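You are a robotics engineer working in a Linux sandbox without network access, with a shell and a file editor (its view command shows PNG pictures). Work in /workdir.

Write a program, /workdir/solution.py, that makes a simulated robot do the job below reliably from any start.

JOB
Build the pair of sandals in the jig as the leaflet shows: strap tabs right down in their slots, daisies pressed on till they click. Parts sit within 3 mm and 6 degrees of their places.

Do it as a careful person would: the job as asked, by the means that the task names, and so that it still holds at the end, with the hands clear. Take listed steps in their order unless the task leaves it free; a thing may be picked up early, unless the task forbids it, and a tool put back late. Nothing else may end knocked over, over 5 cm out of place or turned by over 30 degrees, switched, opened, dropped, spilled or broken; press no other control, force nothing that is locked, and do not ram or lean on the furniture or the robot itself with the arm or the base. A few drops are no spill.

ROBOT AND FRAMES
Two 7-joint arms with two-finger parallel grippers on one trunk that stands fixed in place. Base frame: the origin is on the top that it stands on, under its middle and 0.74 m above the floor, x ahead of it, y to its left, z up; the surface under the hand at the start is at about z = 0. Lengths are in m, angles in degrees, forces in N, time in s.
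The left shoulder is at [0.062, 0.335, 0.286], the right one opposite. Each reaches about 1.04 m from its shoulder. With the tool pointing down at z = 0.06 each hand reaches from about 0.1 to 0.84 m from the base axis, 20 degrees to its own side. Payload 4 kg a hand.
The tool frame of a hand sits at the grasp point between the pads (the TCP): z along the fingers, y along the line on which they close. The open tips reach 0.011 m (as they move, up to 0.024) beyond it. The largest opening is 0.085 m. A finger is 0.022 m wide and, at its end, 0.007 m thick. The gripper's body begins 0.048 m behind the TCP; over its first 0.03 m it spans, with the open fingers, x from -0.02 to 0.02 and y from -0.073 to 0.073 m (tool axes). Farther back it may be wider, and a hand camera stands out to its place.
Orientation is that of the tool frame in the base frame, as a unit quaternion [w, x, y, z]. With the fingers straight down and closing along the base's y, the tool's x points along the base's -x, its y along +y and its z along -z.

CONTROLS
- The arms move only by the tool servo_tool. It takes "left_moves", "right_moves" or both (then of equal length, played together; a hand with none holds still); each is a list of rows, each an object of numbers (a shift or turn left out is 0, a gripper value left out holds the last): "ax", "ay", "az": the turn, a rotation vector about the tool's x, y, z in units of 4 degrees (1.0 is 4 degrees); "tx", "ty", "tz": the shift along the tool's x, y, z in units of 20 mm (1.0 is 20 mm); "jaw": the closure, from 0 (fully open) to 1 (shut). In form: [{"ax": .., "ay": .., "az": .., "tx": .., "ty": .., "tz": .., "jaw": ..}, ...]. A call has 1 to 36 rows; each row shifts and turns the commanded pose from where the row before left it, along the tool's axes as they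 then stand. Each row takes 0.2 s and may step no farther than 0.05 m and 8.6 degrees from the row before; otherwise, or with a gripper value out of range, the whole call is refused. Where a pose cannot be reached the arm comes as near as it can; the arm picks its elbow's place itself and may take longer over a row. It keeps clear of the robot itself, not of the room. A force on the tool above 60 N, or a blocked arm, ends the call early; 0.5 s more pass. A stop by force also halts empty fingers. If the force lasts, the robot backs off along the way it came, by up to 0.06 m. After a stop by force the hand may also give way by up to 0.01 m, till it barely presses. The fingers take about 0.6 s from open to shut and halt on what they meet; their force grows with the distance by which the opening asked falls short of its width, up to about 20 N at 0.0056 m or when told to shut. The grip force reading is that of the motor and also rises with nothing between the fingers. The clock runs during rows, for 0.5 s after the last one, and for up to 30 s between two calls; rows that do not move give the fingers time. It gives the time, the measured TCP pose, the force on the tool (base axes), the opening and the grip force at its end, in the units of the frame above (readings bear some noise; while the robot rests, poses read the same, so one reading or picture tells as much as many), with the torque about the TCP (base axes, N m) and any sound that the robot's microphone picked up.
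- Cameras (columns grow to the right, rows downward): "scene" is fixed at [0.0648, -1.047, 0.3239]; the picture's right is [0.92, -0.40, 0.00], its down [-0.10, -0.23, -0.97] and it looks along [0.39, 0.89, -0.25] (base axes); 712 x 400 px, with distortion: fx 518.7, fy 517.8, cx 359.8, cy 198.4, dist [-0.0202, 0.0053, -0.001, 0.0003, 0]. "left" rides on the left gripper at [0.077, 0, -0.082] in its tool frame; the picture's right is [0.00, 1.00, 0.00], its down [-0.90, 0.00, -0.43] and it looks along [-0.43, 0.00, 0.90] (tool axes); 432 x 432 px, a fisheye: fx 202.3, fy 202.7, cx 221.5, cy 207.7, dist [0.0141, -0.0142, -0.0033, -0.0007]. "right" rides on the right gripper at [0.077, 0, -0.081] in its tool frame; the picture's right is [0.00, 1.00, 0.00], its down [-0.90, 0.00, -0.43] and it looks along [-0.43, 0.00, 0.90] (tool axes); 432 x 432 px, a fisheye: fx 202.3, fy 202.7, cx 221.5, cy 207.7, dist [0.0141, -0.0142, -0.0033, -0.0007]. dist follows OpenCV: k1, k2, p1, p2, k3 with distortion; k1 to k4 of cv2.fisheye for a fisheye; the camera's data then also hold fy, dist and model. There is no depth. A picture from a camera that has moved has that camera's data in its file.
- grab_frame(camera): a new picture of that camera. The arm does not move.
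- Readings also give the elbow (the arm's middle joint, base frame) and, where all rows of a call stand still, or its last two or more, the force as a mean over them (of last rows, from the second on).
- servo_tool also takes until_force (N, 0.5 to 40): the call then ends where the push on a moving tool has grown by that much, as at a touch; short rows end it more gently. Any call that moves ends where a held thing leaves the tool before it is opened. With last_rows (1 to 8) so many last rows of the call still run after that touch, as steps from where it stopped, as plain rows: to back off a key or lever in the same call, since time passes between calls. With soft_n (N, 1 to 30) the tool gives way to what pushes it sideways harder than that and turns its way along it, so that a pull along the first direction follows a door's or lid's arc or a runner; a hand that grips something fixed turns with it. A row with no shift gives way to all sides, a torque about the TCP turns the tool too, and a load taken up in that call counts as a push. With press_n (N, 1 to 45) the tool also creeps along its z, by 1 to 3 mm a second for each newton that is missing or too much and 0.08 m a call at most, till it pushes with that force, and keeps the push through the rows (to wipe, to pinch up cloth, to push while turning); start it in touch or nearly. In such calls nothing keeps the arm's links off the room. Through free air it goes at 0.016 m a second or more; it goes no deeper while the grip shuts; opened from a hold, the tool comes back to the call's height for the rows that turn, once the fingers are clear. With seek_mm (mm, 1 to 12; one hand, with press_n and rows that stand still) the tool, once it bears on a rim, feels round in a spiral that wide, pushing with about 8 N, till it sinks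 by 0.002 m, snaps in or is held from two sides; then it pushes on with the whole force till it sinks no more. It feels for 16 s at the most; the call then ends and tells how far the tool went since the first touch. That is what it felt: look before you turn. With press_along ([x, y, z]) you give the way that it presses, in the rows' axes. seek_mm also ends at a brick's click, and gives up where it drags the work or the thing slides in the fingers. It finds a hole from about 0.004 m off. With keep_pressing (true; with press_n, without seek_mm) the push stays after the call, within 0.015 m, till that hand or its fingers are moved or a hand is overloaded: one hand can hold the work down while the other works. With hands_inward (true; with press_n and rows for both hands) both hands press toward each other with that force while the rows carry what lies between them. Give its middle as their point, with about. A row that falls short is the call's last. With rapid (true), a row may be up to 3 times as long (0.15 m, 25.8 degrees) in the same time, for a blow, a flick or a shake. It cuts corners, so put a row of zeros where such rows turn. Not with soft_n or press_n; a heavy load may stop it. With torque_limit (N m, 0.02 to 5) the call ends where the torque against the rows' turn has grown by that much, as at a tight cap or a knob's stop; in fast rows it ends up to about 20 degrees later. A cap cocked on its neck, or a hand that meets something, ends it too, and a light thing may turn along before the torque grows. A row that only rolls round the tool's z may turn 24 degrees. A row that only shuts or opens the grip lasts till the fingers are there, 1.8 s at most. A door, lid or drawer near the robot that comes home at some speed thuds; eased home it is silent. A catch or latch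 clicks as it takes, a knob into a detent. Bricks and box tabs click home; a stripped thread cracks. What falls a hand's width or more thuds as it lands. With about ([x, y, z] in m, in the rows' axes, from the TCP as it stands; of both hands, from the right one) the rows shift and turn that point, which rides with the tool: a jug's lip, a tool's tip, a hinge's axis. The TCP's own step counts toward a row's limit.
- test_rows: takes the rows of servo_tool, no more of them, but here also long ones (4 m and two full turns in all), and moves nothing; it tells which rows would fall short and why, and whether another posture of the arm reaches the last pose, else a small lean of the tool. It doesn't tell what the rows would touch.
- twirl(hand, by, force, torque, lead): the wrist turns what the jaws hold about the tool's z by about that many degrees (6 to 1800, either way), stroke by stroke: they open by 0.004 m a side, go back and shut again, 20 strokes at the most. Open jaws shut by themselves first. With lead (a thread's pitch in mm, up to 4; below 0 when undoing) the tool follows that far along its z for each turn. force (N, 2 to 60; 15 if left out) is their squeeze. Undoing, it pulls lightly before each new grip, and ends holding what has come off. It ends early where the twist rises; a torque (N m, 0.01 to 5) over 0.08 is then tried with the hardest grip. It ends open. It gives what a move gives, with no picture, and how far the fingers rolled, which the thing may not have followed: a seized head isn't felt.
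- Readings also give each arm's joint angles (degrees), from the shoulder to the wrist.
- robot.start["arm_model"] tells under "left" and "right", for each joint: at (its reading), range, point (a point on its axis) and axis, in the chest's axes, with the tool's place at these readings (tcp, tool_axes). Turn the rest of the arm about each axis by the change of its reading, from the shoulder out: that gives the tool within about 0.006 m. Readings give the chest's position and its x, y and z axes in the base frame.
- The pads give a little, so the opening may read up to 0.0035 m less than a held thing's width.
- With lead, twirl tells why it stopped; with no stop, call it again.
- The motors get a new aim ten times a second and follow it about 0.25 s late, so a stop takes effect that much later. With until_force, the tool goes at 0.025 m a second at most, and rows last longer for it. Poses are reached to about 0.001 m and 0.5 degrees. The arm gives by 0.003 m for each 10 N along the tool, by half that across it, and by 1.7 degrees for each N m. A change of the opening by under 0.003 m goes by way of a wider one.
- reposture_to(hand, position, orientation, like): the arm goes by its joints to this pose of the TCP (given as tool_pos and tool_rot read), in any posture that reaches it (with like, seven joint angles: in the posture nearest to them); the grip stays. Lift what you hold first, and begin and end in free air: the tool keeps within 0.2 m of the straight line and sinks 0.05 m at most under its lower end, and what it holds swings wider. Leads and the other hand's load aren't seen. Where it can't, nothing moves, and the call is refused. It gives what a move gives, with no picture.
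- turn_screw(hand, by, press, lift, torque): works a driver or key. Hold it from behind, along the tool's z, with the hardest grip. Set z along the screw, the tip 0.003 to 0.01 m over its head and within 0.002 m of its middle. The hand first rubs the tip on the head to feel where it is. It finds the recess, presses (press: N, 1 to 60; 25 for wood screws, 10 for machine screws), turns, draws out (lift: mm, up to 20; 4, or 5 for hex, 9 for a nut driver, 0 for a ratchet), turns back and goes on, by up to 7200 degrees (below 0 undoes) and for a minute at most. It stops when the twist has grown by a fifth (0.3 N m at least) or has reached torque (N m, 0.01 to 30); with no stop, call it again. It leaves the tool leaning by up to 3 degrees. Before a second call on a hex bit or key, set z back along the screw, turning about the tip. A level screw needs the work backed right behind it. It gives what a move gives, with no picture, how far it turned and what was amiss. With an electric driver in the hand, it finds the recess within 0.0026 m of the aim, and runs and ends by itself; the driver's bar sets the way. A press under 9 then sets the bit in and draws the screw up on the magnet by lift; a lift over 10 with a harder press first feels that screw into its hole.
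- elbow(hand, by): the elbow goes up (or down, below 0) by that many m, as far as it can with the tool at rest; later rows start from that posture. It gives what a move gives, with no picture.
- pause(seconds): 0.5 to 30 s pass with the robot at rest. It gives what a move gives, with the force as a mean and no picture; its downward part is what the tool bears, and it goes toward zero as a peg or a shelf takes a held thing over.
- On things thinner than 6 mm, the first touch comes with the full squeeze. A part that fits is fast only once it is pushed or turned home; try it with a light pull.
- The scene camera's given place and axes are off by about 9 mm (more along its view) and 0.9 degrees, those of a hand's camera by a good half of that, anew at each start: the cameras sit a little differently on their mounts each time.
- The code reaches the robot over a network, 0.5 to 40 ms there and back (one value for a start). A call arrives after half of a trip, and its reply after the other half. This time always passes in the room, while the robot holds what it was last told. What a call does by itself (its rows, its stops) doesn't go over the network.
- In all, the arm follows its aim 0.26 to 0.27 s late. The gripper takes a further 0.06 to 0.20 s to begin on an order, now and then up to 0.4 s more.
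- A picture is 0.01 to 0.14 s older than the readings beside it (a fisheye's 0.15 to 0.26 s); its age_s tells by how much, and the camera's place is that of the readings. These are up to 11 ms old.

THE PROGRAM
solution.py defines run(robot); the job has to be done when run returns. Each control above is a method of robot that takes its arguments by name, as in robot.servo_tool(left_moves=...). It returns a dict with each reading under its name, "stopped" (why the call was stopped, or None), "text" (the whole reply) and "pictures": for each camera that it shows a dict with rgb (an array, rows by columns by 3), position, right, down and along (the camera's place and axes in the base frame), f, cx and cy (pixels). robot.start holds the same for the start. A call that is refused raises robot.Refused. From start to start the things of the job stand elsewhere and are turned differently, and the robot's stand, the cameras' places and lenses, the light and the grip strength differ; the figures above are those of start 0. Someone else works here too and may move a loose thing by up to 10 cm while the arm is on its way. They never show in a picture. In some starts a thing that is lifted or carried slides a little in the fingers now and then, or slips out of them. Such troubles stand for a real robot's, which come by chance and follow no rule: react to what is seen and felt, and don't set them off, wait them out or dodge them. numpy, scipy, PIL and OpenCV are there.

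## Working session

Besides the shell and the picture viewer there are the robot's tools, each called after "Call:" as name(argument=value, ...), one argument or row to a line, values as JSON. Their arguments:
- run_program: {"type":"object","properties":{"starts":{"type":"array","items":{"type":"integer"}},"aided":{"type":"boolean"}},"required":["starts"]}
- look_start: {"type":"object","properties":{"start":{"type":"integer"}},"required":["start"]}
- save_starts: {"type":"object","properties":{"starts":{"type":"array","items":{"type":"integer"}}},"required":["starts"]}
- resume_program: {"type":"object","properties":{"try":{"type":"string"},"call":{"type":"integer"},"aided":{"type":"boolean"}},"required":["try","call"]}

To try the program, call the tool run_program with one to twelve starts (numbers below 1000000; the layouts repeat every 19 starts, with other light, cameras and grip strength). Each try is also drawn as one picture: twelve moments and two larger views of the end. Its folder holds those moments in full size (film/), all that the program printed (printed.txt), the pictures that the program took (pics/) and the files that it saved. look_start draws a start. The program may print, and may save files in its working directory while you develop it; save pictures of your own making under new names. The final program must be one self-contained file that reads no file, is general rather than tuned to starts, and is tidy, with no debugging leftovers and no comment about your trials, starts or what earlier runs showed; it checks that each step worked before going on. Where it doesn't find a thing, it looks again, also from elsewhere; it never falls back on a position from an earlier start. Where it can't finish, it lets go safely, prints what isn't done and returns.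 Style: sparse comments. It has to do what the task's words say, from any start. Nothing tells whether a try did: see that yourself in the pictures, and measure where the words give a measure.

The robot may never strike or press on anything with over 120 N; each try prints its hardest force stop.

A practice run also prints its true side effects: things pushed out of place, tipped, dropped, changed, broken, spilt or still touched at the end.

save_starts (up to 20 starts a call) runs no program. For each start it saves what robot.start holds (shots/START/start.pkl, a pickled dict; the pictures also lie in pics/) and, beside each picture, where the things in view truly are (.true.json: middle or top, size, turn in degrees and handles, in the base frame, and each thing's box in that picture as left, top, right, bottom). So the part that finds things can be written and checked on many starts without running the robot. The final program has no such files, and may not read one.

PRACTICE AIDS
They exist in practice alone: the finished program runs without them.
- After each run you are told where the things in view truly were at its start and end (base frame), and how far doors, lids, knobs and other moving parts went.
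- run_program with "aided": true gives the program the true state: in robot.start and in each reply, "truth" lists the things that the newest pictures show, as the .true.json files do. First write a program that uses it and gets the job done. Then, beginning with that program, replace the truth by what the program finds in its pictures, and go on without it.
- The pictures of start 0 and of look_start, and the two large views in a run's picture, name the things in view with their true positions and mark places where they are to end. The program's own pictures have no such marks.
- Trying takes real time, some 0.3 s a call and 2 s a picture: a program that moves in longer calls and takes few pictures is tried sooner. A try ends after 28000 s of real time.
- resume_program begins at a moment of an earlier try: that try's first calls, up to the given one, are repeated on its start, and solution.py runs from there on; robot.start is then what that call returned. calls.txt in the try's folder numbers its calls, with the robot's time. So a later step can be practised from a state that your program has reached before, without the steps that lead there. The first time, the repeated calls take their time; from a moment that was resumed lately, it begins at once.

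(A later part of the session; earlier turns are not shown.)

Call:
run_program(
  starts=[220,223,224,225,226],
)

```text
start 220: the program ran to its end; ended at 715 s after 531 calls; force stops 0; side effects: none; picture: runs/043_start220/film.png
truly, at the start (base frame, m): sandal jig middle [0.336, -0.21, 0.019], turned -90.0 degrees; left rubber sole middle [0.344, 0.079, 0.023], turned -90.0 degrees; left cork platform middle [0.344, -0.026, 0.017], turned -90.0 degrees; left footbed middle [0.465, 0.231, 0.014], turned -97.0 degrees; toe strap middle [0.587, 0.128, 0.026], turned -21.0 degrees; instep strap middle [0.471, -0.007, 0.04], turned 99.0 degrees; right rubber sole middle [0.344, -0.394, 0.023], turned -90.0 degrees; right cork platform middle [0.359, -0.655, 0.017], turned 174.0 degrees; right footbed middle [0.344, -0.499, 0.014], turned -90.0 degrees; toe strap middle [0.527, -0.465, 0.031], turned -142.0 degrees; instep strap middle [0.482, -0.627, 0.04], turned 134.0 degrees; daisy middle [0.483, -0.095, 0.014], turned -162.0 degrees; daisy middle [0.51, -0.264, 0.014], turned 91.0 degrees; sandal leaflet middle [0.644, -0.21, 0.133], turned -90.0 degrees; sandal board middle [0.374, -0.21, 0.013], turned -90.0 degrees
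truly, at the end (base frame, m): sandal jig middle [0.336, -0.21, 0.019], turned -90.0 degrees; left rubber sole middle [0.339, -0.155, 0.035], turned -90.0 degrees; left cork platform middle [0.339, -0.154, 0.037], turned -90.0 degrees; left footbed middle [0.339, -0.154, 0.05], turned -90.0 degrees; toe strap middle [0.378, -0.154, 0.066], turned 90.0 degrees; instep strap middle [0.327, -0.15, 0.071], turned 90.0 degrees; right rubber sole middle [0.34, -0.266, 0.035], turned -90.0 degrees; right cork platform middle [0.34, -0.266, 0.037], turned -90.0 degrees; right footbed middle [0.34, -0.266, 0.05], turned -90.0 degrees; toe strap middle [0.381, -0.266, 0.066], turned -90.0 degrees; instep strap middle [0.329, -0.271, 0.071], turned 90.0 degrees; daisy middle [0.378, -0.154, 0.092], turned 90.0 degrees; daisy middle [0.381, -0.266, 0.092], turned 45.0 degrees; sandal board middle [0.374, -0.21, 0.013], turned -90.0 degrees; sandal leaflet middle [0.644, -0.21, 0.133], turned -90.0 degrees
Both sandals are built.

start 223: the program ran to its end; ended at 1052 s after 676 calls; force stops 0; side effects: none; picture: runs/043_start223/film.png
truly, at the start (base frame, m): sandal jig middle [0.336, -0.16, 0.019], turned -90.0 degrees; left rubber sole middle [0.344, 0.129, 0.023], turned -90.0 degrees; left cork platform middle [0.344, 0.024, 0.017], turned -90.0 degrees; left footbed middle [0.39, 0.325, 0.011], turned 140.0 degrees; toe strap middle [0.573, 0.129, 0.026], turned -140.0 degrees; instep strap middle [0.473, 0.046, 0.04], turned 67.0 degrees; right rubber sole middle [0.344, -0.344, 0.023], turned -90.0 degrees; right cork platform middle [0.289, -0.629, 0.016], turned -2.0 degrees; right footbed middle [0.344, -0.449, 0.014], turned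 -90.0 degrees; toe strap middle [0.509, -0.38, 0.037], turned -90.0 degrees; instep strap middle [0.602, -0.477, 0.031], turned -170.0 degrees; daisy middle [0.598, -0.415, 0.005], turned -41.0 degrees; sandal board middle [0.374, -0.16, 0.013], turned -90.0 degrees; sandal leaflet middle [0.644, -0.16, 0.133], turned -90.0 degrees
truly, at the end (base frame, m): sandal jig middle [0.337, -0.161, 0.019], turned -90.0 degrees; left rubber sole middle [0.34, -0.107, 0.035], turned -90.0 degrees; left cork platform middle [0.341, -0.107, 0.037], turned -90.0 degrees; left footbed middle [0.341, -0.107, 0.05], turned -90.0 degrees; toe strap middle [0.381, -0.106, 0.066], turned -89.0 degrees; instep strap middle [0.329, -0.103, 0.071], turned 91.0 degrees; right rubber sole middle [0.34, -0.217, 0.035], turned -90.0 degrees; right cork platform middle [0.34, -0.217, 0.037], turned -90.0 degrees; right footbed middle [0.34, -0.217, 0.05], turned -90.0 degrees; toe strap middle [0.379, -0.218, 0.066], turned -90.0 degrees; instep strap middle [0.328, -0.222, 0.071], turned -90.0 degrees; daisy middle [0.381, -0.106, 0.092], turned 136.0 degrees; daisy middle [0.379, -0.218, 0.092], turned 135.0 degrees; sandal board middle [0.374, -0.16, 0.013], turned -90.0 degrees; sandal leaflet middle [0.644, -0.16, 0.133], turned -90.0 degrees
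Trying again: the daisy does not go home.
Both sandals are built.

start 224: the program ran to its end; ended at 749 s after 539 calls; force stops 0; side effects: none; picture: runs/043_start224/film.png
truly, at the start (base frame, m): sandal jig middle [0.336, -0.01, 0.019], turned -90.0 degrees; left rubber sole middle [0.344, 0.279, 0.023], turned -90.0 degrees; left cork platform middle [0.344, 0.174, 0.017], turned -90.0 degrees; left footbed middle [0.376, 0.48, 0.011], turned 22.0 degrees; toe strap middle [0.509, 0.33, 0.037], turned -90.0 degrees; instep strap middle [0.58, 0.238, 0.031], turned 18.0 degrees; right rubber sole middle [0.344, -0.194, 0.023], turned -90.0 degrees; right cork platform middle [0.322, -0.476, 0.016], turned 150.0 degrees; right footbed middle [0.344, -0.299, 0.014], turned -90.0 degrees; toe strap middle [0.571, -0.276, 0.026], turned -51.0 degrees; instep strap middle [0.476, -0.433, 0.019], turned -8.0 degrees; daisy middle [0.514, 0.02, 0.014], turned 35.0 degrees; daisy middle [0.486, -0.093, 0.014], turned -146.0 degrees; sandal board middle [0.374, -0.01, 0.013], turned -90.0 degrees; sandal leaflet middle [0.644, -0.01, 0.133], turned -90.0 degrees
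truly, at the end (base frame, m): sandal jig middle [0.336, -0.01, 0.019], turned -90.0 degrees; left rubber sole middle [0.34, 0.046, 0.035], turned -90.0 degrees; left cork platform middle [0.34, 0.046, 0.037], turned -90.0 degrees; left footbed middle [0.34, 0.046, 0.05], turned -90.0 degrees; toe strap middle [0.379, 0.048, 0.066], turned -89.0 degrees; instep strap middle [0.328, 0.051, 0.071], turned 90.0 degrees; right rubber sole middle [0.339, -0.065, 0.035], turned -90.0 degrees; right cork platform middle [0.338, -0.066, 0.037], turned -90.0 degrees; right footbed middle [0.338, -0.066, 0.05], turned -90.0 degrees; toe strap middle [0.379, -0.066, 0.066], turned 90.0 degrees; instep strap middle [0.327, -0.071, 0.071], turned -90.0 degrees; daisy middle [0.379, 0.048, 0.092], turned -179.0 degrees; daisy middle [0.379, -0.066, 0.092], turned -91.0 degrees
Both sandals are built.

start 225: the program ran to its end; ended at 748 s after 532 calls; force stops 0; side effects: none; picture: runs/043_start225/film.png
truly, at the start (base frame, m): sandal jig middle [0.336, -0.16, 0.019], turned -90.0 degrees; left rubber sole middle [0.344, 0.129, 0.023], turned -90.0 degrees; left cork platform middle [0.344, 0.024, 0.017], turned -90.0 degrees; left footbed middle [0.32, 0.277, 0.014], turned -81.0 degrees; toe strap middle [0.53, 0.245, 0.03], turned -5.0 degrees; instep strap middle [0.568, 0.111, 0.031], turned 5.0 degrees; right rubber sole middle [0.344, -0.344, 0.023], turned -90.0 degrees; right cork platform middle [0.404, -0.631, 0.015], turned -179.0 degrees; right footbed middle [0.344, -0.449, 0.014], turned -90.0 degrees; toe strap middle [0.509, -0.38, 0.037], turned -90.0 degrees; instep strap middle [0.58, -0.55, 0.031], turned -179.0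 degrees; daisy middle [0.617, 0.169, 0.005], turned 20.0 degrees; daisy middle [0.61, -0.414, 0.005], turned 142.0 degrees; sandal board middle [0.374, -0.16, 0.013], turned -90.0 degrees; sandal leaflet middle [0.644, -0.16, 0.133], turned -90.0 degrees
truly, at the end (base frame, m): sandal jig middle [0.336, -0.16, 0.019], turned -90.0 degrees; left rubber sole middle [0.34, -0.104, 0.035], turned -90.0 degrees; left cork platform middle [0.34, -0.104, 0.037], turned -90.0 degrees; left footbed middle [0.34, -0.104, 0.05], turned -90.0 degrees; toe strap middle [0.381, -0.104, 0.066], turned 90.0 degrees; instep strap middle [0.328, -0.099, 0.071], turned 90.0 degrees; right rubber sole middle [0.339, -0.216, 0.035], turned -90.0 degrees; right cork platform middle [0.338, -0.216, 0.037], turned -91.0 degrees; right footbed middle [0.339, -0.216, 0.05], turned -91.0 degrees; toe strap middle [0.378, -0.218, 0.066], turned -91.0 degrees; instep strap middle [0.326, -0.221, 0.071], turned -91.0 degrees; daisy middle [0.381, -0.104, 0.092], turned -45.0 degrees; daisy middle [0.378, -0.218, 0.092], turned -91.0 degrees; sandal board middle [0.374, -0.16, 0.013], turned -90.0 degrees; sandal leaflet middle [0.644, -0.16, 0.133], turned -90.0 degrees
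Both sandals are built.

start 226: the program ran to its end; ended at 744 s after 527 calls; force stops 0; side effects: none; picture: runs/043_start226/film.png
truly, at the start (base frame, m): sandal jig middle [0.286, -0.11, 0.019], turned -90.0 degrees; left rubber sole middle [0.294, 0.179, 0.023], turned -90.0 degrees; left cork platform middle [0.223, 0.066, 0.017], turned 95.0 degrees; left footbed middle [0.271, 0.311, 0.014], turned 77.0 degrees; toe strap middle [0.465, 0.343, 0.03], turned 31.0 degrees; instep strap middle [0.524, 0.192, 0.031], turned 29.0 degrees; right rubber sole middle [0.294, -0.294, 0.023], turned -90.0 degrees; right cork platform middle [0.301, -0.588, 0.014], turned 61.0 degrees; right footbed middle [0.308, -0.402, 0.014], turned -86.0 degrees; toe strap middle [0.459, -0.33, 0.037], turned -90.0 degrees; instep strap middle [0.549, -0.412, 0.031], turned -43.0 degrees; daisy middle [0.649, 0.198, 0.005], turned 14.0 degrees; daisy middle [0.457, -0.148, 0.014], turned 4.0 degrees; sandal leaflet middle [0.601, -0.066, 0.133], turned -89.0 degrees; sandal board middle [0.324, -0.11, 0.013], turned -90.0 degrees
truly, at the end (base frame, m): sandal jig middle [0.286, -0.11, 0.019], turned -90.0 degrees; left rubber sole middle [0.29, -0.054, 0.035], turned -90.0 degrees; left cork platform middle [0.29, -0.054, 0.037], turned -90.0 degrees; left footbed middle [0.29, -0.054, 0.05], turned -90.0 degrees; toe strap middle [0.331, -0.053, 0.066], turned 90.0 degrees; instep strap middle [0.278, -0.05, 0.071], turned -90.0 degrees; right rubber sole middle [0.29, -0.165, 0.035], turned -90.0 degrees; right cork platform middle [0.29, -0.165, 0.037], turned -90.0 degrees; right footbed middle [0.29, -0.165, 0.05], turned -90.0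 degrees; toe strap middle [0.331, -0.165, 0.066], turned -90.0 degrees; instep strap middle [0.278, -0.17, 0.071], turned -90.0 degrees; daisy middle [0.331, -0.053, 0.092], turned -45.0 degrees; daisy middle [0.331, -0.165, 0.092], turned -45.0 degrees
Both sandals are built.
```

```bash
cd /workdir && md5sum solution.py dev/final_C.py && wc -l solution.py && python3 -m py_compile solution.py && echo OK && grep -n -E "open\(|truth|pickle|imwrite|np\.load|np\.save" solution.py; grep -n "#" solution.py | head -60
```

```text
e40df17f162afe80a029a66138899dc4  solution.py
e40df17f162afe80a029a66138899dc4  dev/final_C.py
2166 solution.py
OK
25:# ---------------------------------------------------------------- poses
101:# ---------------------------------------------------------------- shapes
248:# Measures of the kit in mm; the right foot mirrors the left.
431:# ---------------------------------------------------------------- pictures
433:# Ranges of redness, yellowness and lightness, logarithmic and relative to the grey board.
554:# ---------------------------------------------------------------- fitting shapes to edges
608:    # Blur mixes light, not pixel values, so the exact place is taken in linear light.
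696:# ---------------------------------------------------------------- finding things
854:    # The cameras are not calibrated yet, so each picture gets its own height and tilt.
1015:# ---------------------------------------------------------------- the arms
1186:# ---------------------------------------------------------------- grasps and clear ways
1188:# Only a firm grasp will do for pressing a part home.
1190:# Where the foot's sides run nearly parallel: x, y, yaw, width and cost.
1193:# Yaw from a petal, width, cost and the steepest pitch.
1487:# ---------------------------------------------------------------- handling
1490:# A hand at this height clears a lost part, even one that has landed on a sandal.
1642:        # A loaded arm cannot always unwind, so a leaning grasp begins from a plain posture.
1742:        # The arm strays less when it creeps under a light push than when it follows rows.
1804:# ---------------------------------------------------------------- the job
1806:# What each part sits on, and how far it sinks from its first touch.
1817:# A camera that shows the board brighter than this is dazzled; its hand only fetches for the other.
```

```bash
cd /workdir && sed -n 1,24p solution.py && sed -n 2085,2166p solution.py
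```

```text
"""Builds the pair of sandals in the jig, in the order of the leaflet."""
import re
from collections import namedtuple
from contextlib import suppress
from copy import copy
from functools import cached_property, lru_cache, reduce
from itertools import chain, cycle, islice, product
from operator import itemgetter

import cv2
import numpy as np
from scipy import ndimage
from scipy.interpolate import CubicSpline
from scipy.optimize import least_squares
from scipy.spatial import cKDTree
from scipy.spatial.distance import cdist
from scipy.spatial.transform import Rotation

MM = 1e-3
DEG = np.pi / 180
UP = np.array([0.0, 0.0, 1.0])
SIDES = {"left": 1, "right": -1}


        try:
            arm, tool, way = plan_push(self.scene, arms, part)
            arm.shove(part, tool, way)
            return []
        except Setback:
            return list(islice(skewed_grasps(self.scene, arms, part), 20))

    def install(self, kind, side):
        part, failed, extra, setbacks = self.pick_part(kind, side), [], [], 0
        for _ in range(20):
            tried = []
            try:
                arm, goals = self.locate(part, side), self.goals(kind, side)
                arms = [arm, arm.partner]
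                arm, grasp, target = plan_move(self.scene, arms, part, goals, failed, extra)
                tried = [(arm, grasp)]
                arm.take(part, grasp)
                if not any(target is goal for goal in goals):
                    arm.put_down(target)
                    if kind == "daisy" and 60 < lean(target) < 120:
                        arm.topple(part)
                    continue
                self.insert(arm, inverse(self.base(kind, side).pose) @ target, side)
                if not any(self.is_seated(part, side, arm.close_ups(part)) for _ in range(2)):
                    raise Setback(f"the {kind} does not sit in its place")
                self.scene.loose.remove(part)
                self.scene.built[kind, side] = part
                return
            except Setback as setback:
                failed += tried
                setbacks += 1
                if setbacks == 10:
                    raise
                print(f"Trying again: {setback}.")
                self.recover()
                if isinstance(setback, HemmedIn):
                    extra = self.get_at(part, arms)
                if isinstance(setback, Disarray):
                    with suppress(Setback):
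                        self.refind_jig(arm, side)
                    self.review(side)
                    if self.missing()[0] != (kind, side):
                        return
        raise Setback(f"the {kind} cannot be turned the right way")

    def review(self, side):
        """Looks a sandal over and counts what is out of place as loose again."""
        built = self.scene.built
        parts = [built[kind, side] for kind in STEPS if (kind, side) in built]
        exposed = [part for part in parts if part.kind not in THICKNESS] or parts[-1:]
        shots = exposed and self.close_ups(exposed[0], side)[1]
        for part in exposed:
            again = (self.close_ups(part, side)[1] for _ in range(2))
            checks = (views and self.is_seated(part, side, views) for views in chain([shots], again))
            if (STEPS[part.kind].base, side) not in built or not any(checks):
                self.scene.loose.append(built.pop((part.kind, side)))

    def build(self):
        for _ in range(4 * len(STEPS)):
            self.install(*self.missing()[0])
            for side in () if self.missing() else SIDES.values():
                self.square_daisy(side)
                self.review(side)
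            if not self.missing():
                return
        raise Setback("parts keep coming loose")


def run(robot):
    job = Job(robot)
    try:
        job.prepare()
        job.build()
        print("Both sandals are built.")
    except Exception as trouble:
        names = {side: name for name, side in SIDES.items()}
        undone = ", ".join(f"{names[side]} {kind}" for kind, side in job.missing())
        print(f"Stopped: {trouble}. Not done: {undone}.")
    for arm in job.arms.values():
        with suppress(Setback):
            arm.recover()
            arm.park()
```

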